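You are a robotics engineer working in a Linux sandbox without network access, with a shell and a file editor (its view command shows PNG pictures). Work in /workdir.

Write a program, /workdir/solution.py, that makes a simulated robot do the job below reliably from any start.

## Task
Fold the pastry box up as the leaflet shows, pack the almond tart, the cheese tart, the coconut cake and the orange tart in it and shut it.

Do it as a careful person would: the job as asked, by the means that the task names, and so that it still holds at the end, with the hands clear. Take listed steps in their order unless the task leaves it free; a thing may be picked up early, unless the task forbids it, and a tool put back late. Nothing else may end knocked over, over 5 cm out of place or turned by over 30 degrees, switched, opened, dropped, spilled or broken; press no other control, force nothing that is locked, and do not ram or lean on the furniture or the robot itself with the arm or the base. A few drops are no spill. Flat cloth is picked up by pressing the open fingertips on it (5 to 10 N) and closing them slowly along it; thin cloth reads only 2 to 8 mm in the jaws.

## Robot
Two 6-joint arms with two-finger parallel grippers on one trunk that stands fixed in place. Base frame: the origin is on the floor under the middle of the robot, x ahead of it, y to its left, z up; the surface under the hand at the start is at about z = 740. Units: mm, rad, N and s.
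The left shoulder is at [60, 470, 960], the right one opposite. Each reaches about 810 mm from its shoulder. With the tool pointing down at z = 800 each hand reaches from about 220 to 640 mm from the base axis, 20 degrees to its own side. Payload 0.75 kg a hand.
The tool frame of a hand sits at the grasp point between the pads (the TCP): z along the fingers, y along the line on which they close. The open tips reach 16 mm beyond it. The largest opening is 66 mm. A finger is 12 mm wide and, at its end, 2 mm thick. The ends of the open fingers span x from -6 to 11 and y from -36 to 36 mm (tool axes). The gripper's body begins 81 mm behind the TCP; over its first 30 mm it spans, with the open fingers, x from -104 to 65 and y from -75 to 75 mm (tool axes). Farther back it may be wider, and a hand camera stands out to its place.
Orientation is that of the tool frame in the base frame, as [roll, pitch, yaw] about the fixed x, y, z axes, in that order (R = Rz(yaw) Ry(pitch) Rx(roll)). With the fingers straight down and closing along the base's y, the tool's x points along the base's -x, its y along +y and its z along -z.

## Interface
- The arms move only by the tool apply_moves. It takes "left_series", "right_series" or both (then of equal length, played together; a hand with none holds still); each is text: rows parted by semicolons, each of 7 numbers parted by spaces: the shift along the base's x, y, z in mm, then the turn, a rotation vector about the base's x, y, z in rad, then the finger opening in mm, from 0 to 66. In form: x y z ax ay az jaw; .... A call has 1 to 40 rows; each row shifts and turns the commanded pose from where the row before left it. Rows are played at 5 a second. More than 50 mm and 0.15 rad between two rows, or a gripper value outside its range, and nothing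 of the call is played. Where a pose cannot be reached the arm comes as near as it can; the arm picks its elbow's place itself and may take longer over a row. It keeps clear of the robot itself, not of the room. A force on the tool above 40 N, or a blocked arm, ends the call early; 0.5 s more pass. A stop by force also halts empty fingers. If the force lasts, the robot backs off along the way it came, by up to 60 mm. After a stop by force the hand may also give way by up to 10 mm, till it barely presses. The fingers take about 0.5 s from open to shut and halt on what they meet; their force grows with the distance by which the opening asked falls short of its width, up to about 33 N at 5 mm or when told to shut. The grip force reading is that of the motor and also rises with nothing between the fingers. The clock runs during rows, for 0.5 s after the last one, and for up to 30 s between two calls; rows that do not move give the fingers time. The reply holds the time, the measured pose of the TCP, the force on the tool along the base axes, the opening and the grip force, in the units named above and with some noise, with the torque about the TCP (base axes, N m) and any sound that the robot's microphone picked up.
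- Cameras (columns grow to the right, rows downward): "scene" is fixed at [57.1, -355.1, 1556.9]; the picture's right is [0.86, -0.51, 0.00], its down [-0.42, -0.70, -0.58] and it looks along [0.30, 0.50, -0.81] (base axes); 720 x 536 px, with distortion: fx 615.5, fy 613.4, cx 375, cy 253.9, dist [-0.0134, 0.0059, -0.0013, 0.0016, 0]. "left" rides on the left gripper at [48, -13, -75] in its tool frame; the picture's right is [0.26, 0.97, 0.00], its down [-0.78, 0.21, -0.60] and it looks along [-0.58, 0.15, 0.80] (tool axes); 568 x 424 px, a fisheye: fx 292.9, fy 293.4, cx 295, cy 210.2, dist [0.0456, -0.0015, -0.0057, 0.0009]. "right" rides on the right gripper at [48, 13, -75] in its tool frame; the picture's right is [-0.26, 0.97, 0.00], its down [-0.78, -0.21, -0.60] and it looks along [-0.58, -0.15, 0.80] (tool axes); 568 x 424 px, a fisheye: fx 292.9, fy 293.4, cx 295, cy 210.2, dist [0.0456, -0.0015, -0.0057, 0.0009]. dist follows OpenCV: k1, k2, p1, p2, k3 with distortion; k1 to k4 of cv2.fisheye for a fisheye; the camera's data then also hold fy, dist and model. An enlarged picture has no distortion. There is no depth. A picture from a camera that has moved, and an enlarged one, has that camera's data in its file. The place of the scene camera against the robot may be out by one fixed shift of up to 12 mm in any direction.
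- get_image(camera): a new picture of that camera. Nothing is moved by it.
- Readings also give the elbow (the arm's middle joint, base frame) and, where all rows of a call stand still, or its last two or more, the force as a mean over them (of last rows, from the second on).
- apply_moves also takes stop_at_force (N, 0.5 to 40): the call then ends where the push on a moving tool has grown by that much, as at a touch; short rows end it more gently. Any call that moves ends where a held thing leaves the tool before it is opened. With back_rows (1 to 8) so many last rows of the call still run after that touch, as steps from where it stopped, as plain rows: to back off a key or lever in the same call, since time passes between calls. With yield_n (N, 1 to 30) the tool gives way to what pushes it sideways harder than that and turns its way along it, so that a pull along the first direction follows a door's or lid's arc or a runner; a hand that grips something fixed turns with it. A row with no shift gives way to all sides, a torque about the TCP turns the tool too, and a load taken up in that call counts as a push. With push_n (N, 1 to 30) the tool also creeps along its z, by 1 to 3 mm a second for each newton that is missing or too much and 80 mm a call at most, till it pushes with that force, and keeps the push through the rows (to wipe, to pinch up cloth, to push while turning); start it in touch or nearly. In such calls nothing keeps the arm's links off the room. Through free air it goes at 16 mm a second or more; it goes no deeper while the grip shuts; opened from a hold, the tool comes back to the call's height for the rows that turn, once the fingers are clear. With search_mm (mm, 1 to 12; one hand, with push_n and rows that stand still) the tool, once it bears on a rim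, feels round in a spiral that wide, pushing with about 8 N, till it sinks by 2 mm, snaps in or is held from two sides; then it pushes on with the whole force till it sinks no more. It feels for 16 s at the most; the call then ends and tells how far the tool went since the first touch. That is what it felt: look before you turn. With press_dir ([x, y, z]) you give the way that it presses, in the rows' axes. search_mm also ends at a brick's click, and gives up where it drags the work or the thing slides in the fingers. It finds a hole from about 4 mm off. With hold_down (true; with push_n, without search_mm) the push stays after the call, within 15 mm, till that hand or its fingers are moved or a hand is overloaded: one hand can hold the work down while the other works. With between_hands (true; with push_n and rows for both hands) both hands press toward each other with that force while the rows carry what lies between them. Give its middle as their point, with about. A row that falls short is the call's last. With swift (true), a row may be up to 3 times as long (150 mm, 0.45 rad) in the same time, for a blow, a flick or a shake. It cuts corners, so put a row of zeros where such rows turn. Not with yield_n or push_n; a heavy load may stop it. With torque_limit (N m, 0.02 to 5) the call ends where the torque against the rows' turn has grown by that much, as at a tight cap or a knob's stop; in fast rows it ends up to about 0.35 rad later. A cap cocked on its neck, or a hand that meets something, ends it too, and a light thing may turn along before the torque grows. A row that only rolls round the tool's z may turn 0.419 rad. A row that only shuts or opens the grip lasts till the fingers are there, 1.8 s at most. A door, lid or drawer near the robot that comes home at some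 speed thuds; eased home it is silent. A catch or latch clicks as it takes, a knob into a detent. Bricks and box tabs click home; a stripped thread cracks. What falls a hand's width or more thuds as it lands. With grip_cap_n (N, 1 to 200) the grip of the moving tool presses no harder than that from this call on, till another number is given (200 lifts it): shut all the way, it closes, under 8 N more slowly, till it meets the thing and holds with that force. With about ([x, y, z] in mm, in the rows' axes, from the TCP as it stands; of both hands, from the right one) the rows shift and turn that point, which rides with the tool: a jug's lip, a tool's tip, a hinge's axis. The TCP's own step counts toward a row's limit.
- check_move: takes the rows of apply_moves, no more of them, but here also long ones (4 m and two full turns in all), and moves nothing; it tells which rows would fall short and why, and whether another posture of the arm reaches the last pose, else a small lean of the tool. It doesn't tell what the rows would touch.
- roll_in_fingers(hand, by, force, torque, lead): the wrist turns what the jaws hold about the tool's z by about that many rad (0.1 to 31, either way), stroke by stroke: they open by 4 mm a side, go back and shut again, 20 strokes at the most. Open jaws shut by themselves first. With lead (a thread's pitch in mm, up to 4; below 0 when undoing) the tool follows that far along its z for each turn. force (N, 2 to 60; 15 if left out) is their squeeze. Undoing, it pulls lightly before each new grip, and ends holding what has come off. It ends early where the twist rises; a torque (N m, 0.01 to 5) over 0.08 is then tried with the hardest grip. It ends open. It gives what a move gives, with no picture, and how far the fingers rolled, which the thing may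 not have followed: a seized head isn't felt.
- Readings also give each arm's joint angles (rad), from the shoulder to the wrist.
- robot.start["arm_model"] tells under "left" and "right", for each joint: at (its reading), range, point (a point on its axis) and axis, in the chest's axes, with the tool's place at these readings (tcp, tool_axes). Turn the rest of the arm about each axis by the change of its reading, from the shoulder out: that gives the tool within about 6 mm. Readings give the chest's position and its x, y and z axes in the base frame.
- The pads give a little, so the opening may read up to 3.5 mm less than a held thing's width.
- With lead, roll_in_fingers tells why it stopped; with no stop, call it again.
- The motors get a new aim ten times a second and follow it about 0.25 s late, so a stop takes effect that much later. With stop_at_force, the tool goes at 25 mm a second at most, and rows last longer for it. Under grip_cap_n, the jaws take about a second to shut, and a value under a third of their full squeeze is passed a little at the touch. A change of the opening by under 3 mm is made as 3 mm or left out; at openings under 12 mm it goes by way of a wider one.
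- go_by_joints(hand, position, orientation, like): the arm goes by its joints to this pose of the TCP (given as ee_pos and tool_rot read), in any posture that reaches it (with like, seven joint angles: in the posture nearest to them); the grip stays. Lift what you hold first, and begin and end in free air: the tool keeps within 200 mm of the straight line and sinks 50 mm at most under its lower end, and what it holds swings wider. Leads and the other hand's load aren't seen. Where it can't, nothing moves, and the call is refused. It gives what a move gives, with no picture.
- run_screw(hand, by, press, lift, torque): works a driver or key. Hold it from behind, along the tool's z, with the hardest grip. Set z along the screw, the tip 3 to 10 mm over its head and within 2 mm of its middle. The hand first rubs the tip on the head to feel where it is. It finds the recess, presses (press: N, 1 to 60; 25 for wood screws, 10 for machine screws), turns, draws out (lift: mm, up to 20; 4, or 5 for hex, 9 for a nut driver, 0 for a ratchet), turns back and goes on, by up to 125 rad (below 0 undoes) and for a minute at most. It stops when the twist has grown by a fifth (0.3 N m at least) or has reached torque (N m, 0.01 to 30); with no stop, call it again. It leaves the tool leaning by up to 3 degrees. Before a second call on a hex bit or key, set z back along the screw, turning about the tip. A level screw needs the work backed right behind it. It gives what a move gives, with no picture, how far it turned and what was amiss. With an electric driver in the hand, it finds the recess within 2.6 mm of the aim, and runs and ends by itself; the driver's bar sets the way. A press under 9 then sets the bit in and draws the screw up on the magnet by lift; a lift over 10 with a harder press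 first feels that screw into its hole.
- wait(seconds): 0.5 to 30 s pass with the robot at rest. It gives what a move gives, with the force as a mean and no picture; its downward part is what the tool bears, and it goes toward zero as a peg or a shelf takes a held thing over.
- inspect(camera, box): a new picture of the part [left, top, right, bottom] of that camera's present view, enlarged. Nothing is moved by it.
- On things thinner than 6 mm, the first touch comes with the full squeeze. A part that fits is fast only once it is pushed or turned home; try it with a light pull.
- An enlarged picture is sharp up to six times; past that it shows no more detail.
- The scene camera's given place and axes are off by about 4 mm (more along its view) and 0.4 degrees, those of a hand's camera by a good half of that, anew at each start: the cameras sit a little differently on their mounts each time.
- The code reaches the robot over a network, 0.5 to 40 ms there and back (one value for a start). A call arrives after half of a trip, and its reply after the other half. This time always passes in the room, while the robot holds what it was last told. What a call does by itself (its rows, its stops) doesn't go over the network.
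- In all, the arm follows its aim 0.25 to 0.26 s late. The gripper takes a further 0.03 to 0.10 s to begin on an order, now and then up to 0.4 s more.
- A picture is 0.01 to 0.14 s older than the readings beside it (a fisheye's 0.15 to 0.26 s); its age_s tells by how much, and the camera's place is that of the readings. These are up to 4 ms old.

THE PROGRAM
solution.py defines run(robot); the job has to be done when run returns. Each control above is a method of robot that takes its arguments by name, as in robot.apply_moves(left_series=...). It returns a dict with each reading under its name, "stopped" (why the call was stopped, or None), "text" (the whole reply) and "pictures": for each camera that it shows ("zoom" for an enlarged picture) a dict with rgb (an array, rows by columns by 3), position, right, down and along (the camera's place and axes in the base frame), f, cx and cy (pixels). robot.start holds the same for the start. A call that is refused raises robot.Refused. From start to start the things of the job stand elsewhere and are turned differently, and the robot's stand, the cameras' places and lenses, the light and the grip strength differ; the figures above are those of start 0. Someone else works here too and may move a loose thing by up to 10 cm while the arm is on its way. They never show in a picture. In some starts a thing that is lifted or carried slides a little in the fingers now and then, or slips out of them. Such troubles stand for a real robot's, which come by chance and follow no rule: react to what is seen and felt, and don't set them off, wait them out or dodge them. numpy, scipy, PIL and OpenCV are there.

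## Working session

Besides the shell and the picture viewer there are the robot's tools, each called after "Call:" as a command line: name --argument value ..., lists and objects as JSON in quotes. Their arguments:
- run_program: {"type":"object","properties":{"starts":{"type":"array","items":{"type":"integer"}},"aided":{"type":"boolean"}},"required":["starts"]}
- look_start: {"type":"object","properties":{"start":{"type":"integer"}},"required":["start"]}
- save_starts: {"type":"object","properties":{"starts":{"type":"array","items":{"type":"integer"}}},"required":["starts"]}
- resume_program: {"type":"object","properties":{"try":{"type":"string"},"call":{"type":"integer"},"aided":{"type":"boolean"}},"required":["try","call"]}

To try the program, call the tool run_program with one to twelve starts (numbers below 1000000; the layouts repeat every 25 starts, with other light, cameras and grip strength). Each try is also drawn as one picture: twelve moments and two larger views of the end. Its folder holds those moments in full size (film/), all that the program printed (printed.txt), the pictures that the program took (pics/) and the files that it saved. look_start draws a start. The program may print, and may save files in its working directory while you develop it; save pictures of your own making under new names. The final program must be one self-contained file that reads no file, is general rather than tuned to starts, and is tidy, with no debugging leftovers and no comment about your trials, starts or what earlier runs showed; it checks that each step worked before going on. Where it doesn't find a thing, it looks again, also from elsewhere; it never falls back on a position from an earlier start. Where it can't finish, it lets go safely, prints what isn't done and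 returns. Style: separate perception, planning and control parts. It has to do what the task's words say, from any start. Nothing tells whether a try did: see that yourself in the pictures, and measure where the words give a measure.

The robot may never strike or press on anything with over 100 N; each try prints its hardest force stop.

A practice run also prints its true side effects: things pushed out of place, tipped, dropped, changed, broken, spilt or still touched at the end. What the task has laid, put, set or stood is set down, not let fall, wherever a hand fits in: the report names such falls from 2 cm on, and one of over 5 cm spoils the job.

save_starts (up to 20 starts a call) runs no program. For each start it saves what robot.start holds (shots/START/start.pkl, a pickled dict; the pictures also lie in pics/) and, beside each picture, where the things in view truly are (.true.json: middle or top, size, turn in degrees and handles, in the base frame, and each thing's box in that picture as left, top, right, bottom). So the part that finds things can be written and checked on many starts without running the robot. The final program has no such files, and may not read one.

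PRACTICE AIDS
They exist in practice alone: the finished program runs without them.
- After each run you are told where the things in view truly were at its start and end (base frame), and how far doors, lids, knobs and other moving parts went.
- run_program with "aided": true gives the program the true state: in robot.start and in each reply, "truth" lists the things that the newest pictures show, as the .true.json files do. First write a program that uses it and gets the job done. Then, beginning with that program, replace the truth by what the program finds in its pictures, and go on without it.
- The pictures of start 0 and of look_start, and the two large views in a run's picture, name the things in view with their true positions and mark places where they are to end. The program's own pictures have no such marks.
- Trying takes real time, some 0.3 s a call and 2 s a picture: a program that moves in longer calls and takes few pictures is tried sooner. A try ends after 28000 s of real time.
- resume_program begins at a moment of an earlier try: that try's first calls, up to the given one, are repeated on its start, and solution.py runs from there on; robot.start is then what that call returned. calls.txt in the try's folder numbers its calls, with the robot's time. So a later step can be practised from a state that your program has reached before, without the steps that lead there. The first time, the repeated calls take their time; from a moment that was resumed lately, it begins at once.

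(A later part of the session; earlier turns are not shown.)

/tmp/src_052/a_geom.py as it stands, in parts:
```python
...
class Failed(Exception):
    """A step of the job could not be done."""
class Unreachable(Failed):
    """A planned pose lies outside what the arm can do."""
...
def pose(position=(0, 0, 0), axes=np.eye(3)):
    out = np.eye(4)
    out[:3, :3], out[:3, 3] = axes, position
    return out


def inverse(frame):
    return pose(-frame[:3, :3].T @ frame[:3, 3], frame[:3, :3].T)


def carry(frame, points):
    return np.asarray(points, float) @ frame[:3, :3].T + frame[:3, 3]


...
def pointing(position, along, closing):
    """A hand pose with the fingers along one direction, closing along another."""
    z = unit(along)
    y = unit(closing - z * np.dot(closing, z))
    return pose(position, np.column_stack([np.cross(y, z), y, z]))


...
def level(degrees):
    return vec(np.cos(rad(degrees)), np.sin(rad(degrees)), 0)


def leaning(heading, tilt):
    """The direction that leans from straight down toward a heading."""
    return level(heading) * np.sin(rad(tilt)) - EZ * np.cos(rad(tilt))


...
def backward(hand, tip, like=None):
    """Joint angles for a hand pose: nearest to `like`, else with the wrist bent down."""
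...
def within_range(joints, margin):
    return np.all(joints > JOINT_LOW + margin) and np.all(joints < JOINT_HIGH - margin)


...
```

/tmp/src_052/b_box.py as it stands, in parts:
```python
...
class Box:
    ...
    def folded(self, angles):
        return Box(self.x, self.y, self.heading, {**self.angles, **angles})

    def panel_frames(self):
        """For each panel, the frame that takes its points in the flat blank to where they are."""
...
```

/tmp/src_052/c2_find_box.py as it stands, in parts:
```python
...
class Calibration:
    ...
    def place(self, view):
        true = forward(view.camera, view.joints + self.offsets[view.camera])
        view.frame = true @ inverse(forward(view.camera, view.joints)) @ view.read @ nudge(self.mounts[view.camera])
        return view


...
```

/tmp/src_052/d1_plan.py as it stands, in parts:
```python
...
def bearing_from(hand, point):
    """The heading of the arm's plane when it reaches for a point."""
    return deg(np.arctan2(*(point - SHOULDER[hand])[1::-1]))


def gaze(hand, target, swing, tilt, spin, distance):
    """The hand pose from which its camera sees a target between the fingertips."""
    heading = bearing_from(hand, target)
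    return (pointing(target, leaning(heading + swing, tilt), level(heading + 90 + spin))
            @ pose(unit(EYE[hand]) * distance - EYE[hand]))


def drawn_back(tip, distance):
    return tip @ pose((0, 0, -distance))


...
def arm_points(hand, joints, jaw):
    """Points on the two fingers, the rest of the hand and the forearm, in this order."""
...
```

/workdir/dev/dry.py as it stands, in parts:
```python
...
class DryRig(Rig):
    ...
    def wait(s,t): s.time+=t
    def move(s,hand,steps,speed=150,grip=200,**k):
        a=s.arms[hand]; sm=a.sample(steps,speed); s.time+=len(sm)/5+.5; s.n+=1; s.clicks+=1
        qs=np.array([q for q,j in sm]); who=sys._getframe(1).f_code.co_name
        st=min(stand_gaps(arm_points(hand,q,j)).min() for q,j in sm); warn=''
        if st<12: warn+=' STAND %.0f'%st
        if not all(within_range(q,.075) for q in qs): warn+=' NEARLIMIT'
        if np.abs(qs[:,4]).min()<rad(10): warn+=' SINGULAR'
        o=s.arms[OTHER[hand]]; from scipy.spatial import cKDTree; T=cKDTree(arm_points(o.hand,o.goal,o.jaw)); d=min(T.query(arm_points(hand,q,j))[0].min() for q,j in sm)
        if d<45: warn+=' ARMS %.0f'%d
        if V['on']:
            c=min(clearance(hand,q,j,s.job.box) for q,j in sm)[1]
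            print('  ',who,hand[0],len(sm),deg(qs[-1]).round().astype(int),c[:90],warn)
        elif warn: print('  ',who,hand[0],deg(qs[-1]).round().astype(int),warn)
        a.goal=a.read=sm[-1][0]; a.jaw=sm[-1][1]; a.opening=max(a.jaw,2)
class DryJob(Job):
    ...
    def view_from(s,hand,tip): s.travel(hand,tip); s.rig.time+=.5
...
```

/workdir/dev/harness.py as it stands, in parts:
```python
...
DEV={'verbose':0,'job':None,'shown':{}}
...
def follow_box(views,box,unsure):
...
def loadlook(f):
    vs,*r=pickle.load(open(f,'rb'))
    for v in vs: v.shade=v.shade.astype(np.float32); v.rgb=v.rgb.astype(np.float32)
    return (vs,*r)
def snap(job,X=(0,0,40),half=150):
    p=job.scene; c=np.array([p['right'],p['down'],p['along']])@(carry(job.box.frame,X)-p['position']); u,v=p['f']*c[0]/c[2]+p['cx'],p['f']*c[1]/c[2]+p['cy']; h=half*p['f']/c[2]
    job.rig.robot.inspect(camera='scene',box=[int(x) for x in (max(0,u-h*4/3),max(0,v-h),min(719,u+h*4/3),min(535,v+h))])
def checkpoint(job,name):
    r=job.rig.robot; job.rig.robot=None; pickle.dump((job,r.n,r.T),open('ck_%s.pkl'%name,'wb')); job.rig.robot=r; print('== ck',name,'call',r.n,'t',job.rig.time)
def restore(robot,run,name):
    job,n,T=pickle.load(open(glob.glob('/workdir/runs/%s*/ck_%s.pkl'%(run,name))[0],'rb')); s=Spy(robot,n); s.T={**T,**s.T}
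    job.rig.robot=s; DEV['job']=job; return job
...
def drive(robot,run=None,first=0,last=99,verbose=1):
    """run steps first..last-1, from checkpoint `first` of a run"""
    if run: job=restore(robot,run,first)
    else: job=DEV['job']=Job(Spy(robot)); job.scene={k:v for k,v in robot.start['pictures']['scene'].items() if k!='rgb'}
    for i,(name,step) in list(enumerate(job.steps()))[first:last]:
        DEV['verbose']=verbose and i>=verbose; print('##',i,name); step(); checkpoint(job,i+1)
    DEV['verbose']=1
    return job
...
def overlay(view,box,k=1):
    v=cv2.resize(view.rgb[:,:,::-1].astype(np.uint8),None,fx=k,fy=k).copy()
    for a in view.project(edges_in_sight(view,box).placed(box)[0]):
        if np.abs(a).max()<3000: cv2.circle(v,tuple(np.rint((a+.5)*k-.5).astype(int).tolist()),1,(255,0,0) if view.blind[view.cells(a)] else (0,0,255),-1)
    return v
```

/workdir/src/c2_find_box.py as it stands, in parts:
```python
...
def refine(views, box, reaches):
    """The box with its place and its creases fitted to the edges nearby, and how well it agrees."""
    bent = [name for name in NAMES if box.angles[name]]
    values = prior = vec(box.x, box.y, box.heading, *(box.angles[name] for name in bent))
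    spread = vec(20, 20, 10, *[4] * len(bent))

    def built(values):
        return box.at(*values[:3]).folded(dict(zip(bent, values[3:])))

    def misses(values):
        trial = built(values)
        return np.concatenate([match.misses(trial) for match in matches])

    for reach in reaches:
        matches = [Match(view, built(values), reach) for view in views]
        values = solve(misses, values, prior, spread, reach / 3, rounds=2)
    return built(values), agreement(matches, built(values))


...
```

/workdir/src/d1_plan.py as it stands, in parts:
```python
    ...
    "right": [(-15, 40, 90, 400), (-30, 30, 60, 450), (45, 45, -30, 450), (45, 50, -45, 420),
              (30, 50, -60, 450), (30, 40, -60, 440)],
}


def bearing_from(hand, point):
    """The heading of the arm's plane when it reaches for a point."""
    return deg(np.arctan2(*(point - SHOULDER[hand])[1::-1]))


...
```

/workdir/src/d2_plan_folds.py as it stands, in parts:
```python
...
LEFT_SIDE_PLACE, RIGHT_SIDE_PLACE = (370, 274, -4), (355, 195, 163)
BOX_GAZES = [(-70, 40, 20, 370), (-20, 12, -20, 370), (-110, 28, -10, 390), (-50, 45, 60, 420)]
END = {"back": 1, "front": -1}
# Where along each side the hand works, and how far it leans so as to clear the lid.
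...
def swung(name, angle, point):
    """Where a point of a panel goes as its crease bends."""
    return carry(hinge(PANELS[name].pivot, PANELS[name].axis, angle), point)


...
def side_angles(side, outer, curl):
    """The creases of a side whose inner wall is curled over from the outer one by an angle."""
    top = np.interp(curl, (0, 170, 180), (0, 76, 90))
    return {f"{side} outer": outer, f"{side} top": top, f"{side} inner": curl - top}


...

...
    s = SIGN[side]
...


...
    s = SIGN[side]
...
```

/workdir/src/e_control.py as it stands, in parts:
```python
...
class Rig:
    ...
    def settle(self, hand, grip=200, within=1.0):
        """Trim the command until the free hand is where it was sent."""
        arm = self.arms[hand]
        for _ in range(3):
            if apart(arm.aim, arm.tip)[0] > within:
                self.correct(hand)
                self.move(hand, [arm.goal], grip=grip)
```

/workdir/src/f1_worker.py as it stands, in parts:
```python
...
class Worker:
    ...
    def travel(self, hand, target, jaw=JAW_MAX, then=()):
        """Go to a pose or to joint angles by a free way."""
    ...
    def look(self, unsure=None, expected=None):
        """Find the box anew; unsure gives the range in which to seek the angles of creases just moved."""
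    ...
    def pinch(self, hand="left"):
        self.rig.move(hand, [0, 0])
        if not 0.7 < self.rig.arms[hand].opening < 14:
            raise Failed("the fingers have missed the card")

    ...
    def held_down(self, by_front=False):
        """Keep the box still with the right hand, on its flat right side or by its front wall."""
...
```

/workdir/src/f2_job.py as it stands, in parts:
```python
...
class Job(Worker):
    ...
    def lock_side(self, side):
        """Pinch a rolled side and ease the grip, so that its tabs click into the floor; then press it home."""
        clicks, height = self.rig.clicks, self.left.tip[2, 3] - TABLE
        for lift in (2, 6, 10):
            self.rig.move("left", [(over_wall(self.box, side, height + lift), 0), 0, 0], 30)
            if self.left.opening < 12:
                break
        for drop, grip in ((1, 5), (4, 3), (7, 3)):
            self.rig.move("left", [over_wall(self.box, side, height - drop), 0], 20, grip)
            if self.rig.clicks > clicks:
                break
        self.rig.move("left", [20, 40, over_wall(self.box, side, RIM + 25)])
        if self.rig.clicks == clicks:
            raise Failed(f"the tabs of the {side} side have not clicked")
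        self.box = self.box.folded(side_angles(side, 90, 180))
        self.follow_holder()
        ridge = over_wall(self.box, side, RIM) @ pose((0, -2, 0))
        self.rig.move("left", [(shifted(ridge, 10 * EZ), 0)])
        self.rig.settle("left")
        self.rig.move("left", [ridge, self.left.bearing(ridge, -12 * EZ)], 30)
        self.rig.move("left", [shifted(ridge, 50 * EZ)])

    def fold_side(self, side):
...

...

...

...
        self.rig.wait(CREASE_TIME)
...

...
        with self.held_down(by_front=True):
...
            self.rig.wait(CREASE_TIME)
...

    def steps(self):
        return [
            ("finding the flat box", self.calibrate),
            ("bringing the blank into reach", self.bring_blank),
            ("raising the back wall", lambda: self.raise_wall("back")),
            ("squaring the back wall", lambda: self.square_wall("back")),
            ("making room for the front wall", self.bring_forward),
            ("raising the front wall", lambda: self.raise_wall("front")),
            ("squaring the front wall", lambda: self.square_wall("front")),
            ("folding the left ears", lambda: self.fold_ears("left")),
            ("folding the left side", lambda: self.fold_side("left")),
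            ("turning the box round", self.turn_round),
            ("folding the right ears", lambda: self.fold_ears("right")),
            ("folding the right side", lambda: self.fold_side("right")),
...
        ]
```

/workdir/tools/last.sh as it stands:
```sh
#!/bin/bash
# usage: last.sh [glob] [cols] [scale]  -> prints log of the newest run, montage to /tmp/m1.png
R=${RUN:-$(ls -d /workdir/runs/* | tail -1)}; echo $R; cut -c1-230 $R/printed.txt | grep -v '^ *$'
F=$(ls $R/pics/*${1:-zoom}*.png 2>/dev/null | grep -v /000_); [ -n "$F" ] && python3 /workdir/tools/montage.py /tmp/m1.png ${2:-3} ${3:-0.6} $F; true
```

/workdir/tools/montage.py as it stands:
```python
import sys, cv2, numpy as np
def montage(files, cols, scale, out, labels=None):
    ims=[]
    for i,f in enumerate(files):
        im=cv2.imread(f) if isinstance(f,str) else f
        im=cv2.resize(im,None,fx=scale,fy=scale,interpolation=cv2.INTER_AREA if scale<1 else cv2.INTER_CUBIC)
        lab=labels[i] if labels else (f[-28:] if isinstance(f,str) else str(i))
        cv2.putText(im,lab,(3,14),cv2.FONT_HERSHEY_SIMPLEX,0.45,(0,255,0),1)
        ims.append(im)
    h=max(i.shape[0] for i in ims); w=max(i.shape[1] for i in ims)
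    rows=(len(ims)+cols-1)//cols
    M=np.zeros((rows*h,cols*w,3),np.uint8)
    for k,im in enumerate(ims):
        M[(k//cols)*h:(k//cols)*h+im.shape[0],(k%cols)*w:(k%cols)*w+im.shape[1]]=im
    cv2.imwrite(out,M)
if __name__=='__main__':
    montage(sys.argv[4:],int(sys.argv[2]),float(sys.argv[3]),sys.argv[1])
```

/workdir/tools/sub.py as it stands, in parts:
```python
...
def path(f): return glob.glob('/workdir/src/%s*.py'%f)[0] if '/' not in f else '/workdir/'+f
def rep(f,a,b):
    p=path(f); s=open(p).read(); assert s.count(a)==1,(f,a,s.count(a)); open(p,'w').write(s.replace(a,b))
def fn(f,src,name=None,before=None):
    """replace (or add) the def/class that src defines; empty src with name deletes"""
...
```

```bash
cd /workdir; cat > /tmp/e.py <<'E'
from sub import *
fn('d2','''
def tuck_grip(box, side):
    """The pose of the hand that has the tuck by its corner on one side."""
    s = SIGN[side]
    return box.panel_frames()["tuck"] @ pointing((TUCK_X + 30, s * 54, CARD / 2), -level(s * 52), -EZ)
''')
fn('d2','''
def wing_push(box, side, angle):
    """The pose and opening with which one fingertip pushes a wing round, the other coming to back up the lid."""
    s = SIGN[side]
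    point = swung(f"{side} wing", angle, (214, s * (WING_Y + 36), 0))
    jaw = np.interp(angle, (90, 148), (52, point[2]))
    return box.panel_frames()["lid"] @ pointing(point - EZ * jaw / 2, -level(s * 42), -EZ), jaw
''')
fn('f2','''
    def take_tuck(self, hand):
        grip = tuck_grip(self.box, OTHER[hand])
        self.travel(hand, drawn_back(grip, 60), 50)
        self.rig.move(hand, [grip], 100)
        self.rig.settle(hand, within=2)
        self.pinch(hand)
''',before='steps')
fn('f2','''
    def let_go(self, hand):
        self.rig.move(hand, [30, drawn_back(self.rig.arms[hand].aim, 70)])
''',before='steps')
fn('f2','''
    def fold_wing(self, hand):
        """Fold the wing that is nearer to a hand, while the other hand has the lid."""
        side = OTHER[hand]
        first, jaw = wing_push(self.box, side, -45)
        self.travel(hand, drawn_back(first, 60), jaw, then=[first])
        for part in ((-15, 15, 45), (70, 95, 120), (135, 150)):
            self.rig.move(hand, [wing_push(self.box, side, angle) for angle in part], 80)
            self.rig.settle(hand, within=2)
        self.rig.wait(CREASE_TIME)
        self.rig.move(hand, [wing_push(self.box, side, angle) for angle in (125, 95, 60)])
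        self.rig.move(hand, [drawn_back(self.rig.arms[hand].aim, 70)])
        self.box = self.box.folded({f"{side} wing": 90})
''',before='steps')
fn('f2','''
    def fold_lid_flaps(self):
        """Fold the wings and the tuck, and leave the lid leaning back."""
        self.take_tuck("right")
        self.fold_wing("left")
        self.let_go("right")
        self.take_tuck("left")
        self.fold_wing("right")
        way = [tuck_grip(self.box.folded({"lid": lid, "tuck": tuck}), "right")
               for lid, tuck in ((-10, 25), (-22, 60), (-34, 100), (-26, 80), (-18, 58))]
        with self.held_down(by_front=True):
            self.rig.move("left", way[:3], 100)
            self.rig.wait(CREASE_TIME)
            self.rig.move("left", way[3:], 100)
            self.let_go("left")
            self.box = self.box.folded({"lid": -18, "tuck": 58})
        self.look({"lid": (-45, 15), "tuck": (0, 100), "left wing": (0, 120), "right wing": (0, 120)})
''',before='steps')
rep('f2','''lambda: self.fold_side("right")),
''','''lambda: self.fold_side("right")),
            ("folding the wings and the tuck", self.fold_lid_flaps),
''')
E
tools/py /tmp/e.py; tools/py dev/dry.py 12 3 | cut -c1-170
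```

```text
layout 3
   roll_side l [ 31  15 138 -24  16  49]  ARMS 45
   fold_back_ear l [ 28  38 100  19  68 -37]  ARMS 32
   fold_front_ear l [ 24  33  96   0  54 -84]  ARMS 44
   pinch l [ 24  33  96   0  54 -84]  ARMS 44
   fold_front_ear l [32 32 97  1 54 76]  ARMS 30
   fold_front_ear l [29 23 99  1 61 12]  ARMS 30
   held_down r [ 57  59  53  21  30 -31]  ARMS 36
   held_down r [ 57  52  51  17  39 -25]  ARMS 36
   curl_side l [ 40  25 106 -17  58  34]  ARMS 13
   curl_side l [ 34  25 107 -24  56  32]  ARMS 27
   curl_side l [ 38  26 105 -24  60  35]  ARMS 30
   curl_side l [ 42  26 102 -24  65  37]  ARMS 15
   curl_side l [ 17  15 110  12  56  -7]  ARMS 31
   roll_side l [ 28  24 114  24  41  -7]  ARMS 33
   roll_side l [ 36  28 111   0  41  19]  ARMS 13
   lock_side l [ 34  27 112   0  41  17]  ARMS 18
   lock_side l [ 34  27 112   0  41  17]  ARMS 22
   lock_side l [ 34  18 110   0  52  17]  ARMS 22
   lock_side l [ 35  20 110   0  50  18]  ARMS 32
   lock_side l [ 35  22 111   0  48  18]  ARMS 26
   lock_side l [ 35  15 108   0  57  18]  ARMS 38
   held_down r [ 57  59  53  21  30 -31]  ARMS 24
   held_down r [ 57  52  51  17  39 -25]  ARMS 21
## 12 folding the wings and the tuck t=514
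   travel r 14 [72 16 93  1 19 -2]  
   take_tuck r 3 [72 27 83  1 18 -2]  
   pinch r 4 [72 27 83  1 18 -2] f/tuck -1 
   travel l 22 [  6  -6 142  48  63  48]  
   fold_wing l 6 [  7   2 132  48  63  51] f/right wing -1 
   fold_wing l 3 [ 16   4 130  51  59  56] f/lid 9 f/right wing 9 f/tuck 9 
   fold_wing l 2 [ 19   3 131  53  57  57] f/lid -0 f/right wing 0 f/tuck 0 cube/tuck 8 
   fold_wing l 3 [  9   3 131  48  63  52] f/lid 8 f/right wing 8 f/tuck 8 
   fold_wing l 3 [  0  -2 125  42  76  55]  
   let_go r 5 [72 14 95  1 19 -2]  
   travel l 2 [  4  -7 124  51  83  60]  
   take_tuck l 3 [ 13  -4 129  56  72  58]  
   pinch l 4 [ 13  -4 129  56  72  58] f/tuck -1 
   travel r 5 [ 79  27  94 -14  18  17]  
   fold_wing r 6 [72 26 95  0 17 -1] f/left wing -1 
   fold_wing r 3 [71 33 82  2 23 -4] f/left wing 9 f/lid 9 f/tuck 10 
   fold_wing r 2 [71 36 77  2 25 -4] f/lid -0 f/tuck -0 f/left wing -0 cube/left wing 10 
   fold_wing r 3 [71 27 93  1 18 -3] f/left wing 8 f/lid 8 f/tuck 9 
   fold_wing r 3 [ 71  15 101   1  22  -3]  
   travel r 9 [ 57  51  66  26  25 -36]  
   held_down r 1 [ 57  53  66  27  24 -38] f/left top 5 f/left inner 5 f/left front ear 8 f/left outer 8 
   pinch r 3 [ 57  53  66  27  24 -38] f/front -1 f/left top 5 f/left inner 5 f/left front ear 8 f/left outer 8 
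   press_down r 6 [ 57  55  68  24  26 -38] f/table -6 f/left front ear -1 f/left outer -1 f/front -1 f/left inner -0 f/floor 0 f/left 
   fold_lid_flaps l 10 [ 14  22 120  50  98  98] f/tuck -1 
   fold_lid_flaps l 4 [ 14  10 120  50  90  86] f/tuck -1 
   let_go l 5 [  5  11 110  45 101  88] f/tuck -1 
   held_down r 6 [ 57  53  66  27  24 -38] f/left outer -1 f/front -1 f/left front ear -1 f/left inner -0 f/floor 3 f/left top 3 f/ta 
   held_down r 3 [ 57  45  64  20  32 -30]  
   travel r 13 [ 15 -10  90   0  90   0]  
   travel l 18 [ -4  -8 125  35  85 -38]  
   travel l 8 [ 32 -31 134   7  67 -34]  
t 600.1000000000001
```

```bash
cd /workdir; sed -i "s/if d<45: warn/if d<(45 if V['on'] else 12): warn/" dev/dry.py; cat > solution.py <<'E'
import sys; sys.path.insert(0,'/workdir/dev')
from harness import *
@guarded
def run(robot):
    job=drive(robot,'058',12); snap(job,(30,0,100),200)
E
```

```text
(no output)
```

Call:
resume_program --try "058_start3" --call 334 --aided true

```text
start 3: the program ran to its end; ended at 779 s after 55 calls; force stops 0; side effects: none; picture: runs/059_start3/film.png
truly, at the start (base frame, mm): pastry box middle [356.0, 138.0, 741.0], turned -75.0 degrees; almond tart middle [341.0, -297.0, 755.0], turned 82.0 degrees; pastry box inside top [360.0, 139.0, 743.0], turned -75.0 degrees; cheese tart middle [430.0, -310.0, 755.0], turned 122.0 degrees; coconut cake middle [355.0, -198.0, 755.0], turned 162.0 degrees; orange tart middle [444.0, -211.0, 755.0], turned -158.0 degrees; small baking tray middle [392.0, -254.0, 745.0], turned -8.0 degrees; red staff t-shirt middle [438.0, -487.0, 784.0], its own corners (two of the hem, then the upper outer ends) [[429.0, -393.0, 744.0], [457.0, -497.0, 742.0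], [308.0, -406.0, 752.0], [497.0, -417.0, 741.0]], the middle of its top edge [405.0, -598.0, 745.0], 12% lying open; pastry box right front ear middle [293.0, -3.0, 741.0], turned to -0.0 degrees (shut 90.0, open 0.0); pastry box front wall middle [262.0, 113.0, 741.0], turned to 0.0 degrees (shut 90.0, open 0.0); pastry box right outer wall middle [387.0, 18.0, 741.0], turned to 0.0 degrees (shut 90.0, open 0.0); pastry box right wall top middle [396.0, -15.0, 741.0], turned to 0.0 degrees (shut 90.0, open 0.0); pastry box right inner wall middle [404.0, -47.0, 741.0], turned to 0.0 degrees (shut 90.0, open 0.0); pastry box right back ear middle [479.0, 46.0, 741.0], turned to 0.0 degrees (shut 90.0, open 0.0); pastry box left front ear middle [233.0, 229.0, 741.0], turned to -0.0 degrees (shut 90.0, open 0.0); pastry box back wall middle [450.0, 162.0, 741.0], turned to -0.0 degrees (shut 90.0, open 0.0)
truly, at the end (base frame, mm): pastry box middle [370.0, 204.0, 741.0], turned 75.0 degrees; almond tart middle [341.0, -297.0, 755.0], turned 82.0 degrees; pastry box inside top [366.0, 205.0, 743.0], turned 75.0 degrees; cheese tart middle [430.0, -310.0, 755.0], turned 122.0 degrees; coconut cake middle [355.0, -198.0, 755.0], turned 162.0 degrees; orange tart middle [444.0, -211.0, 755.0], turned -158.0 degrees; pastry box right lid wing middle [319.0, 326.0, 868.0], turned to 9.0 degrees (shut 90.0, open 0.0); pastry box tuck flap middle [289.0, 226.0, 948.0], turned to 55.6 degrees (shut 90.0, open 0.0); pastry box lid middle [288.0, 226.0, 865.0], turned to -14.5 degrees (shut 90.0, open 0.0); pastry box right wall top middle [394.0, 291.0, 803.0], turned to 80.1 degrees (shut 90.0, open 0.0); pastry box right back ear middle [358.0, 301.0, 771.0], turned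 to 89.6 degrees (shut 90.0, open 0.0); pastry box left lid wing middle [287.0, 141.0, 873.0], turned to 89.2 degrees (shut 90.0, open 0.0); pastry box back wall middle [305.0, 222.0, 772.0], turned to 89.2 degrees (shut 90.0, open 0.0); pastry box right inner wall middle [393.0, 287.0, 774.0], turned to 99.1 degrees (shut 90.0, open 0.0); pastry box right outer wall middle [394.0, 294.0, 772.0], turned to 89.6 degrees (shut 90.0, open 0.0); pastry box right front ear middle [428.0, 282.0, 770.0], turned to 89.6 degrees (shut 90.0, open 0.0)
truly, parts that move: pastry box right front ear turns from 90 (shut) to 0 (open) degrees: -0 at the start, -0 to 90 on the way, 89.6 at the end; pastry box front wall turns from 90 (shut) to 0 (open) degrees: 0 at the start, 0 to 91.3 on the way, 90.7 at the end; pastry box right outer wall turns from 90 (shut) to 0 (open) degrees: 0 at the start, 0 to 90.4 on the way, 89.6 at the end; pastry box right wall top turns from 90 (shut) to 0 (open) degrees: 0 at the start, -0.2 to 98.7 on the way, 80.1 at the end; pastry box right inner wall turns from 90 (shut) to 0 (open) degrees: 0 at the start, 0 to 110.1 on the way, 99.1 at the end; pastry box right back ear turns from 90 (shut) to 0 (open) degrees: 0 at the start, 0 to 90 on the way, 89.6 at the end; pastry box left front ear turns from 90 (shut) to 0 (open) degrees: -0 at the start, -0 to -0 on the way, -0 at the end; pastry box back wall turns from 90 (shut) to 0 (open) degrees: -0 at the start, -0 to 91.1 on the way, 89.2 at the end
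```

```bash
cd /workdir; tools/last.sh
```

```text
/workdir/runs/059_start3
## 12 folding the wings and the tuck
  336 r [56 55 221] e[-1 1 -0] F16 j50.9 box=(365,203,741,164,0) F=90.6 B=89.5 lid=4.4 LF=89.6 RF=89.6 LB=89.6 RB=89.6 Lo=89.6 Lt=93.6 Li=85.7 Ro=89.6 Rt=80.0 Ri=99.2 Rw=-1.3
  337 r [56 54 221] e[-1 0 -0] F7 j1.9 
  339 l [67 -114 149] e[3 -5 0] F11 j50.5 box=(374,195,742,160,0) lid=5.9 tuck=-1.4 Rw=13.3
  340 l [63 -113 149] e[-1 -5 -0] F11 j50.5 Rw=18.1
  341 l [63 -111 149] e[-1 -2 0] F7 j50.5 
  342 l [63 -107 149] e[-1 1 0] F9 j50.4 
  343 l [52 -69 148] e[-0 -4 0] F10 j41.5 box=(381,184,743,154,1) B=91.1 lid=7.7 tuck=-6.1 Rw=13.5
  344 l [52 -65 147] e[1 1 -0] F9 j41.5 Rw=11.0
  345 l [53 -53 146] e[-0 -1 -2] F11 j19.9 box=(385,185,742,155,0) lid=5.3 tuck=-3.8 Rw=9.3
  346 l [54 -52 146] e[0 -1 -2] F10 j19.9 
  347 l [53 -52 146] e[-0 -1 -1] F14 j20.2 
  348 wait l [54 -52 146] e[1 -1 -2] F9 j20.2 
  349 l [60 -91 150] e[3 10 2] F5 j52.6 box=(397,182,747,157,4) lid=3.8 tuck=1.5 Rw=12.1
  350 l [55 -138 200] e[1 10 -0] F7 j52.9 box=(363,204,742,164,1) tuck=-0.4 Rw=9.0
  351 r [53 109 265] e[-0 -0 1] F18 j30.0 
  353 l [59 -54 219] e[2 -0 -2] F5 j49.9 
  354 l [58 -54 219] e[2 0 -2] F3 j49.9 
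  355 l [58 -53 219] e[2 1 -2] F7 j49.9 
  356 l [58 -54 220] e[2 0 -1] F9 j49.9 
  357 l [58 -54 220] e[2 0 -1] F8 j1.9 
  359 r [70 110 150] e[6 1 1] F18 j51.8 box=(374,214,742,170,0) Lw=14.7
  360 r [68 108 149] e[4 -0 1] F15 j51.8 Lw=16.2
  361 r [67 108 150] e[3 -0 1] F16 j51.8 
  362 r [66 108 149] e[2 -1 0] F11 j51.8 box=(376,216,742,171,0) tuck=-1.6
  363 r [38 68 145] e[-14 3 -3] F19 j42.0 box=(381,212,745,167,2) tuck=1.7 Lw=102.7
  364 r [45 65 148] e[-7 0 -0] F19 j42.1 box=(369,211,742,165,0) tuck=0.0 Lw=111.6
  365 r [47 64 148] e[-5 -1 1] F3 j42.1 Lw=115.1
  366 r [48 63 149] e[-4 -2 1] F4 j42.1 Lw=116.5
  367 r [51 53 147] e[-2 2 -1] F22 j20.6 box=(366,211,742,165,0) Lw=145.5
  368 r [53 52 147] e[-1 0 -1] F21 j20.6 Lw=146.8
  369 wait l [55 -58 221] e[-2 -4 -0] F4 j1.9 Lw=149.9
  370 r [64 101 152] e[6 -1 4] F19 j50.7 box=(363,208,742,164,0) Lw=89.6
  371 r [63 146 201] e[9 -2 1] F16 j50.7 
  374 r [-67 37 49] e[1 -1 3] F7 j2.5 box=(369,206,742,164,0) tuck=1.4
  375 r [-66 40 49] e[-3 -27 58] F40 j2.5 box=(368,204,742,164,0) lid=2.4
  376 l [117 -54 183] e[-3 0 4] F10 j2.1 B=85.3 lid=-29.0 tuck=94.6
  377 wait l [116 -54 183] e[-4 0 4] F8 j2.1 
  378 l [96 -54 208] e[-1 0 1] F12 j2.1 B=87.6 lid=-18.8 tuck=56.0
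  379 l [70 -114 244] e[-2 -4 2] F10 j30.1 B=89.2
  388 LOOK 0.62 [374.8 200.8 166.7] [370. 204. 165.] F=94(91) B=85(89) lid=-11(-14) tuck=54(56) LF=87(90) RF=62(90) LB=92(90) RB=82(90) Lo=89 Lt=84(94) Li=95(86) Ro=91(90) Rt=88(80) Ri=91(99) Lw=0(89) Rw=38(9) 0.7s
== ck 13 call 388 t 778.1
```

```bash
cd /workdir; cat > tools/showlook.py <<'E'
from harness import *
f=glob.glob('/workdir/runs/%s*/look_%s.pkl'%(sys.argv[1],sys.argv[2]))[0]
vs,box,unsure,b,T=loadlook(f)
ims=[overlay(v,b) for v in vs]
if len(ims)%2: ims.append(ims[0]*0)
cv2.imwrite('/tmp/m1.png',np.vstack([np.hstack(ims[i:i+2]) for i in range(0,len(ims),2)]))
E
tools/py tools/showlook.py 059 388
```

```text
(no output)
```

View /tmp/m1.png

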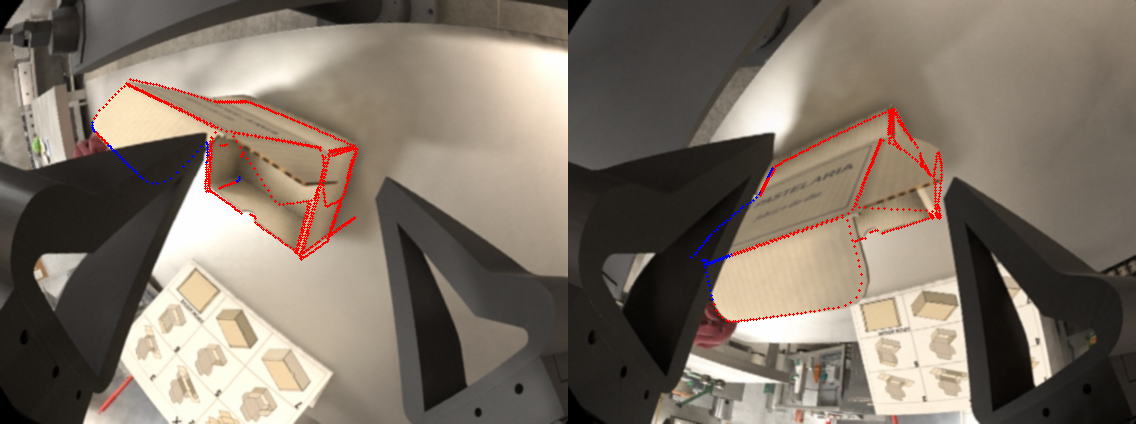

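```bash
cd /workdir; cat > /tmp/e.py <<'E'
from sub import *
fn('d2','''
def wing_grip(box, side, angle):
    """The pose of the hand that has a wing."""
    s, wing = SIGN[side], f"{side} wing"
    return box.folded({wing: angle}).panel_frames()[wing] @ pointing((208, s * 110, CARD / 2), -level(s * 42), -EZ)
''',before='wing_push')
fn('f2','''
    def take(self, hand, grip, jaw=50):
        self.travel(hand, drawn_back(grip, 60), jaw)
        self.rig.move(hand, [grip], 100)
        self.rig.settle(hand, within=3)
        self.pinch(hand)
''',name='take_tuck')
fn('f2','''
    def fold_wing(self, hand):
        """Fold the wing that is nearer to a hand, while the other hand has the lid."""
        side = OTHER[hand]
        self.take(hand, wing_grip(self.box, side, self.box.angles[f"{side} wing"]))
        self.rig.move(hand, [wing_grip(self.box, side, angle) for angle in (30, 55, 75, 55, 32)])
        self.let_go(hand)
        self.box = self.box.folded({f"{side} wing": 32})
        first, jaw = wing_push(self.box, side, -12)
        self.rig.move(hand, [(drawn_back(first, 65), jaw), first])
        for part in ((20, 50, 80, 110), (130, 151)):
            self.rig.move(hand, [wing_push(self.box, side, angle) for angle in part], 80)
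            self.rig.settle(hand, within=2)
        self.rig.wait(CREASE_TIME)
        self.rig.move(hand, [wing_push(self.box, side, angle) for angle in (125, 95, 60)])
        self.rig.move(hand, [drawn_back(self.rig.arms[hand].aim, 70)])
        self.box = self.box.folded({f"{side} wing": 90})
''')
rep('f2','self.take_tuck("right")','self.take("right", tuck_grip(self.box, "left"))')
rep('f2','self.take_tuck("left")','self.take("left", tuck_grip(self.box, "right"))')
rep('f2','"right wing": (0, 120)})','"right wing": (0, 120)}, gazes=LID_GAZES)')
rep('d2','BOX_GAZES = [(-70, 40, 20, 370), (-20, 12, -20, 370), (-110, 28, -10, 390), (-50, 45, 60, 420)]\n','')
rep('d1','''(30, 50, -60, 450), (30, 40, -60, 440)],
}
''','''(30, 50, -60, 450), (30, 40, -60, 440)],
}
# Which hand looks, at what point from the middle of the box, and how.
BOX_GAZES = [("left", (0, 30, 20), spec) for spec in
             ((-70, 40, 20, 370), (-20, 12, -20, 370), (-110, 28, -10, 390), (-50, 45, 60, 420))]
LID_GAZES = [("left", (0, 0, 60), (-110, 40, -80, 330)), ("right", (0, 0, 60), (60, 35, 50, 330)),
             ("right", (0, 0, 60), (85, 40, 70, 330)), ("left", (0, 0, 60), (-135, 30, -110, 330))]
''')
fn('f1','''
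    def look(self, unsure=None, expected=None, gazes=BOX_GAZES):
        """Find the box anew; unsure gives the range in which to seek the angles of creases just moved."""
        self.box = self.box.folded(expected or {})
        views = []
        for some in (gazes[:2], gazes[2:]):
            for hand, offset, spec in some:
                views.append(self.view_from(hand, gaze(hand, self.box.frame[:3, 3] + offset, *spec)))
            box, agreed = follow_box(views, self.box, unsure or {})
            if agreed > 0.5:
                self.box = box
                return box.angles
        raise Failed("the box is not to be seen")
''')
rep('c2','''    bent = [name for name in NAMES if box.angles[name]]
''','''    bent = [name for name in NAMES if box.angles[name] and not box.fast(name)]
''')
fn('b_','''
    def fast(self, name):
        """Whether a crease is held square by a finished side."""
        side, *part = name.split()
        return side in SIGN and part != ["wing"] and self.angles[f"{side} top"] == 90
''',before='panel_frames')
rep('f2','''        self.box = self.box.folded(side_angles(side, 90, 180))
''','''        self.box = self.box.folded({**side_angles(side, 90, 180), **{f"{side} {wall} ear": 90 for wall in END}})
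''')
E
tools/py /tmp/e.py; tools/py dev/dry.py 12 3 | cut -c1-150 | grep -v "held_down\|press_down\|pinch"
cat > solution.py <<'E'
import sys; sys.path.insert(0,'/workdir/dev')
from harness import *
@guarded
def run(robot):
    job=restore(robot,'058',12); DEV['verbose']=1
    job.box=job.box.folded({**{f"{s} {w} ear":90 for s in SIGN for w in END},**side_angles("left",90,180),**side_angles("right",90,180)})
    job.fold_lid_flaps(); checkpoint(job,13)
E
```

```text
layout 3
## 12 folding the wings and the tuck t=518
   travel r 14 [72 16 93  1 19 -2]  
   take r 3 [72 27 83  1 18 -2]  
   travel l 20 [ -1  -1 127  42  74  53]  
   take l 4 [  7   4 132  48  63  50]  
   fold_wing l 19 [ 13  17 112  34  80  39] f/right wing -1 
   let_go l 5 [  8  16 102  30  92  42] f/right wing -1 
   fold_wing l 8 [  4  -2 138  47  64  48]  
   fold_wing l 8 [ 15   4 130  51  60  55] f/right wing -1 
   fold_wing l 2 [ 19   3 131  53  57  57] f/lid -0 f/tuck -0 f/right wing 0 cube/tuck 8 
   fold_wing l 3 [  9   3 131  48  63  52] f/right wing 2 
   fold_wing l 3 [  0  -2 125  42  76  55] f/right wing 2 
   let_go r 5 [72 14 95  1 19 -2]  
   travel l 2 [  4  -7 124  51  83  60]  
   take l 3 [ 13  -4 129  56  72  58]  
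   travel r 2 [ 72  15 103   0  19  -2]  
   take r 3 [72 26 96  0 16 -2]  
   fold_wing r 25 [ 61  32  85  45  40 -74] f/left wing -1 
   let_go r 5 [ 57  22  91  43  45 -74] f/left wing -1 
   fold_wing r 12 [ 76  25  97 -11  17  12]  
   fold_wing r 8 [71 32 84  2 22 -5] f/left wing -1 
   fold_wing r 2 [71 36 77  1 25 -4] f/lid -0 f/tuck -0 f/left wing 1 
   fold_wing r 3 [71 27 93  1 18 -3] f/left wing 2 
   fold_wing r 3 [ 71  15 101   1  22  -3] f/left wing 2 
   travel r 9 [ 57  51  66  26  25 -36]  
   fold_lid_flaps l 10 [ 14  22 120  50  98  98] f/tuck -1 
   fold_lid_flaps l 4 [ 14  10 120  50  90  86] f/tuck -1 
   let_go l 5 [  5  11 110  45 101  88] f/tuck -1 
   travel r 13 [ 15 -10  90   0  90   0]  
   travel l 32 [  11   51   45   24  116 -117]  
   travel r 16 [ 40  48  46  35  84 -82]  
t 628.4999999999999
```

```bash
cd /workdir; cat > /tmp/t2.py <<'E'
from clear import *
from scipy.spatial import cKDTree
b=Box(*RIGHT_SIDE_PLACE); P=[]
for hand,off,spec in LID_GAZES:
    t=gaze(hand,b.frame[:3,3]+off,*spec)
    try: q=backward(hand,t)
    except Unreachable: print(hand,spec,'unreach'); continue
    p=arm_points(hand,q,66); P.append(p)
    print(hand,spec,deg(q).round(),'eye',carry(t,EYE[hand]).round(),carry(inverse(b.frame),carry(t,EYE[hand])).round(),'maxx',p[p[:,0].argmax()].round(),'minz',p[:,2].min().round())
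print(cKDTree(P[0]).query(P[1])[0].min())
E
tools/py /tmp/t2.py
```

```text
left (-110, 40, -80, 330) [   7.   49.   50.   23.  115. -119.] eye [558. 408. 949.] [-132. -263.  209.] maxx [ 669.  409. 1055.] minz 890.0
right (60, 35, 50, 330) [ 41.  61.  22.  35.  93. -74.] eye [471. -69. 960.] [-188.  219.  220.] maxx [ 557. -104. 1082.] minz 904.0
right (85, 40, 70, 330) unreach
left (-135, 30, -110, 330) unreach
237.50433562631164
```

View /workdir/shots/3/pics/000_scene.png

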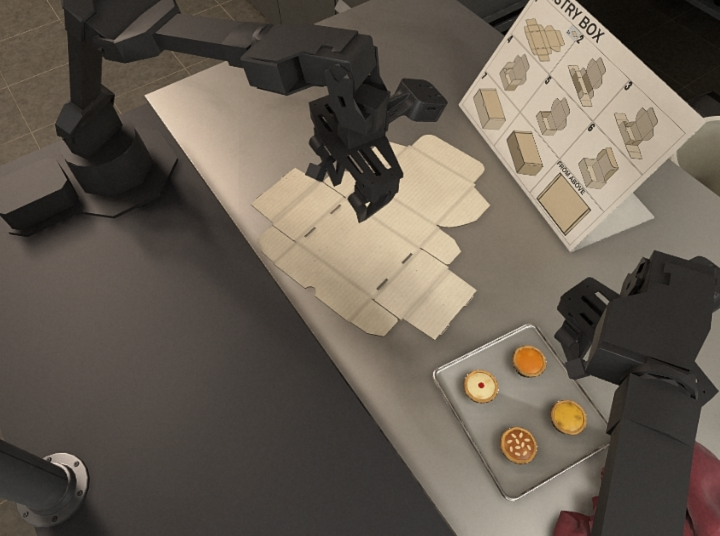

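```bash
cd /workdir; cat > /tmp/e.py <<'E'
from sub import *
s=open(path('d1')).read(); i=s.index('# Which hand looks'); j=s.index('\n\ndef bearing_from'); open(path('d1'),'w').write(s[:i]+'BOX_GAZES = [(-70, 40, 20, 370), (-20, 12, -20, 370), (-110, 28, -10, 390), (-50, 45, 60, 420)]\n'+s[j:])
fn('d1','''
def reachable(hand, tip):
    try:
        joints = backward(hand, tip)
    except Unreachable:
        return False
    return within_range(joints, 0.2) and min(joints[2], joints[4]) > rad(22)
''',before='drawn_back')
fn('d1','''
def watching(hand, eye, target):
    """The most upright pose of a hand whose camera sees a target from a place."""
    for tilt in range(0, 51, 10):
        along = leaning(bearing_from(hand, eye), tilt)
        tip = pointing(eye, along, np.cross(target - eye, along)) @ pose(-EYE[hand])
        if reachable(hand, tip):
            return tip
    raise Unreachable(f"the {hand} hand cannot look from {np.round(eye)}")
''',before='drawn_back')
fn('d1','''
def box_gazes(box):
    """Hands and their poses for looking at the box while its walls are folded."""
    return [("left", gaze("left", box.frame[:3, 3] + (0, 30, 20), *spec)) for spec in BOX_GAZES]
''',before='drawn_back')
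fn('d1','''
def lid_gazes(box):
    """Hands and their poses for looking at the inside of the lid, which faces away from the robot."""
    eyes = ("left", (-130, -170, 290)), ("right", (-130, 190, 270)), ("right", (-40, 260, 270)), ("left", (-30, -250, 290))
    return [(hand, watching(hand, *carry(box.frame, [eye, (40, 0, 100)]))) for hand, eye in eyes]
''',before='drawn_back')
fn('f1','''
    def look(self, unsure=None, expected=None, gazes=box_gazes):
        """Find the box anew; unsure gives the range in which to seek the angles of creases just moved."""
        self.box = self.box.folded(expected or {})
        views = []
        for first in (0, 2):
            views += [self.view_from(hand, tip) for hand, tip in gazes(self.box)[first:first + 2]]
            box, agreed = follow_box(views, self.box, unsure or {})
            if agreed > 0.5:
                self.box = box
                return box.angles
        raise Failed("the box is not to be seen")
''')
rep('f2','gazes=LID_GAZES','gazes=lid_gazes')
E
tools/py /tmp/e.py; cat > /tmp/t2.py <<'E'
from clear import *
from scipy.spatial import cKDTree
b=Box(*RIGHT_SIDE_PLACE); P=[]
for hand,t in lid_gazes(b):
    q=backward(hand,t)
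    p=arm_points(hand,q,66); P.append(p)
    print(hand,deg(q).round(),'eye',carry(t,EYE[hand]).round(),'maxx',p[p[:,0].argmax()].round(),'minz',p[:,2].min().round())
print(cKDTree(P[0]).query(P[1])[0].min())
E
tools/py /tmp/t2.py
```

```text
left [  23.   24.   77.   -0.   79. -129.] eye [ 529.  320. 1030.] maxx [ 557.  247. 1019.] minz 939.0
right [ 55.  45.  44.  -2.  71. -74.] eye [ 424.  -25. 1010.] maxx [ 477.   30. 1026.] minz 920.0
right [ 59.  37.  58.   0.  85. -31.] eye [ 317.  -65. 1010.] maxx [ 405.  -38. 1032.] minz 919.0
left [  14.    9.   99.   -0.   72. -109.] eye [ 457.  425. 1030.] maxx [ 517.  376. 1019.] minz 939.0
123.45707759471125
```

Call:
resume_program --try "058_start3" --call 334 --aided true

```text
start 3: the program ran to its end; ended at 724 s after 25 calls; force stops 0; side effects: pastry box flap is still touched; pastry box left dust is still touched; picture: runs/060_start3/film.png
truly, at the start (base frame, mm): pastry box middle [356.0, 138.0, 741.0], turned -75.0 degrees; almond tart middle [341.0, -297.0, 755.0], turned 82.0 degrees; pastry box inside top [360.0, 139.0, 743.0], turned -75.0 degrees; cheese tart middle [430.0, -310.0, 755.0], turned 122.0 degrees; coconut cake middle [355.0, -198.0, 755.0], turned 162.0 degrees; orange tart middle [444.0, -211.0, 755.0], turned -158.0 degrees; small baking tray middle [392.0, -254.0, 745.0], turned -8.0 degrees; red staff t-shirt middle [438.0, -487.0, 784.0], its own corners (two of the hem, then the upper outer ends) [[429.0, -393.0, 744.0], [457.0, -497.0, 742.0], [308.0, -406.0, 752.0], [497.0, -417.0, 741.0]], the middle of its top edge [405.0, -598.0, 745.0], 12% lying open; pastry box right front ear middle [293.0, -3.0, 741.0], turned to -0.0 degrees (shut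 90.0, open 0.0); pastry box front wall middle [262.0, 113.0, 741.0], turned to 0.0 degrees (shut 90.0, open 0.0); pastry box right outer wall middle [387.0, 18.0, 741.0], turned to 0.0 degrees (shut 90.0, open 0.0); pastry box right wall top middle [396.0, -15.0, 741.0], turned to 0.0 degrees (shut 90.0, open 0.0); pastry box right inner wall middle [404.0, -47.0, 741.0], turned to 0.0 degrees (shut 90.0, open 0.0); pastry box right back ear middle [479.0, 46.0, 741.0], turned to 0.0 degrees (shut 90.0, open 0.0); pastry box left front ear middle [233.0, 229.0, 741.0], turned to -0.0 degrees (shut 90.0, open 0.0); pastry box back wall middle [450.0, 162.0, 741.0], turned to -0.0 degrees (shut 90.0, open 0.0)
truly, at the end (base frame, mm): pastry box middle [364.0, 205.0, 742.0], turned 74.0 degrees; almond tart middle [341.0, -297.0, 755.0], turned 82.0 degrees; pastry box inside top [360.0, 206.0, 743.0], turned 74.0 degrees; cheese tart middle [430.0, -310.0, 755.0], turned 122.0 degrees; coconut cake middle [355.0, -198.0, 755.0], turned 162.0 degrees; orange tart middle [444.0, -211.0, 755.0], turned -158.0 degrees; pastry box left lid wing middle [278.0, 120.0, 869.0], turned to -0.0 degrees (shut 90.0, open 0.0); pastry box tuck flap middle [313.0, 219.0, 959.0], turned to -0.6 degrees (shut 90.0, open 0.0); pastry box right lid wing middle [349.0, 293.0, 867.0], turned to 93.6 degrees (shut 90.0, open 0.0); pastry box left wall top middle [340.0, 118.0, 802.0], turned to 93.5 degrees (shut 90.0, open 0.0); pastry box lid middle [305.0, 221.0, 867.0], turned to 4.6 degrees (shut 90.0, open 0.0); pastry box left outer wall middle [339.0, 115.0, 772.0], turned to 89.6 degrees (shut 90.0, open 0.0); pastry box left inner wall middle [341.0, 122.0, 772.0], turned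 to 85.8 degrees (shut 90.0, open 0.0); pastry box right wall top middle [388.0, 292.0, 803.0], turned to 80.0 degrees (shut 90.0, open 0.0); pastry box back wall middle [300.0, 223.0, 772.0], turned to 90.3 degrees (shut 90.0, open 0.0); pastry box right inner wall middle [387.0, 288.0, 774.0], turned to 99.2 degrees (shut 90.0, open 0.0)
truly, parts that move: pastry box right front ear turns from 90 (shut) to 0 (open) degrees: -0 at the start, -0 to -0 on the way, -0 at the end; pastry box front wall turns from 90 (shut) to 0 (open) degrees: 0 at the start, 0 to 90.6 on the way, 90.6 at the end; pastry box right outer wall turns from 90 (shut) to 0 (open) degrees: 0 at the start, 0 to 89.6 on the way, 89.6 at the end; pastry box right wall top turns from 90 (shut) to 0 (open) degrees: 0 at the start, 0 to 80 on the way, 80 at the end; pastry box right inner wall turns from 90 (shut) to 0 (open) degrees: 0 at the start, 0 to 99.2 on the way, 99.2 at the end; pastry box right back ear turns from 90 (shut) to 0 (open) degrees: 0 at the start, 0 to 89.6 on the way, 89.6 at the end; pastry box left front ear turns from 90 (shut) to 0 (open) degrees: -0 at the start, -0 to -0 on the way, -0 at the end; pastry box back wall turns from 90 (shut) to 0 (open) degrees: -0 at the start, -0 to 90.4 on the way, 90.3 at the end
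```

```bash
cd /workdir; tools/last.sh
```

```text
/workdir/runs/060_start3
  336 r [55 56 220] e[-1 2 -1] F17 j50.9 box=(365,203,741,164,0) F=90.6 B=89.5 lid=4.4 LF=89.6 RF=89.6 LB=89.6 RB=89.6 Lo=89.6 Lt=93.6 Li=85.7 Ro=89.6 Rt=80.0 Ri=99.2 Rw=-1.3
  337 r [56 55 221] e[-1 1 0] F15 j1.9 
  339 l [66 -110 144] e[3 -0 1] F5 j50.9 
  340 l [66 -110 143] e[3 -0 0] F6 j1.9 box=(362,205,742,165,0) Rw=0.0
  341 l [51 -107 142] e[3 -1 0] F14 j1.9 Rw=31.7
  342 l [23 -149 191] e[4 -3 -0] F12 j30.0 
  343 l [100 -119 151] e[3 -2 -1] F6 j52.0 
  344 l [52 -79 148] e[0 -8 0] F6 j46.9 box=(367,202,742,163,0) Rw=109.7
  345 l [53 -73 147] e[2 -2 -1] F8 j46.9 Rw=120.4
  346 l [53 -72 149] e[2 -1 1] F9 j46.9 Rw=122.7
  347 l [53 -51 148] e[-1 1 -0] F13 j19.9 box=(363,204,742,164,1) lid=5.9 Rw=156.4
  348 wait l [54 -50 148] e[0 1 -0] F8 j19.9 
  349 l [59 -97 148] e[1 5 -0] F9 j50.9 Rw=94.6
  350 l [53 -143 200] e[-1 6 -0] F7 j50.9 
  351 r [53 108 265] e[-0 -1 1] F18 j30.0 
  353 l [61 -56 220] e[4 -2 -1] F4 j50.9 
  354 l [60 -54 219] e[4 -0 -2] F6 j50.9 
  355 l [57 -54 220] e[1 -0 -1] F9 j50.9 
  356 l [57 -54 219] e[0 -0 -2] F5 j1.9 
  358 r [61 111 144] e[-2 1 1] F14 j49.6 
  359 r [61 109 145] e[-1 -1 2] F10 j1.9 lid=4.6
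  File "/workdir/src/f2_job.py", line 232, in fold_wing
    self.rig.move(hand, [wing_grip(self.box, side, angle) for angle in (30, 55, 75, 55, 32)])
  File "/workdir/src/e_control.py", line 151, in move
    samples, restarts = arm.sample(steps, speed), 0
  File "/workdir/src/e_control.py", line 75, in sample
    last, new = path[-1], self.joints_for(blend(here, target, share), path[-1])
  File "/workdir/src/e_control.py", line 44, in joints_for
    joints = backward(self.hand, tip, like)
  File "/workdir/src/a_geom.py", line 143, in backward
    raise Unreachable(f"the {hand} arm is too short for {np.round(tip[:3, 3])}")
harness.Unreachable: the right arm is too short for [301. 120. 881.]
```

```bash
cd /workdir; cat > /tmp/e.py <<'E'
from sub import *
rep('f2','(30, 55, 75, 55, 32)','(26, 52, 22)')
rep('f2','wing": 32})','wing": 22})')
rep('f2','side, -12)','side, -20)')
rep('f2','(130, 151)','(130, 149)')
E
tools/py /tmp/e.py
```

```text
(no output)
```

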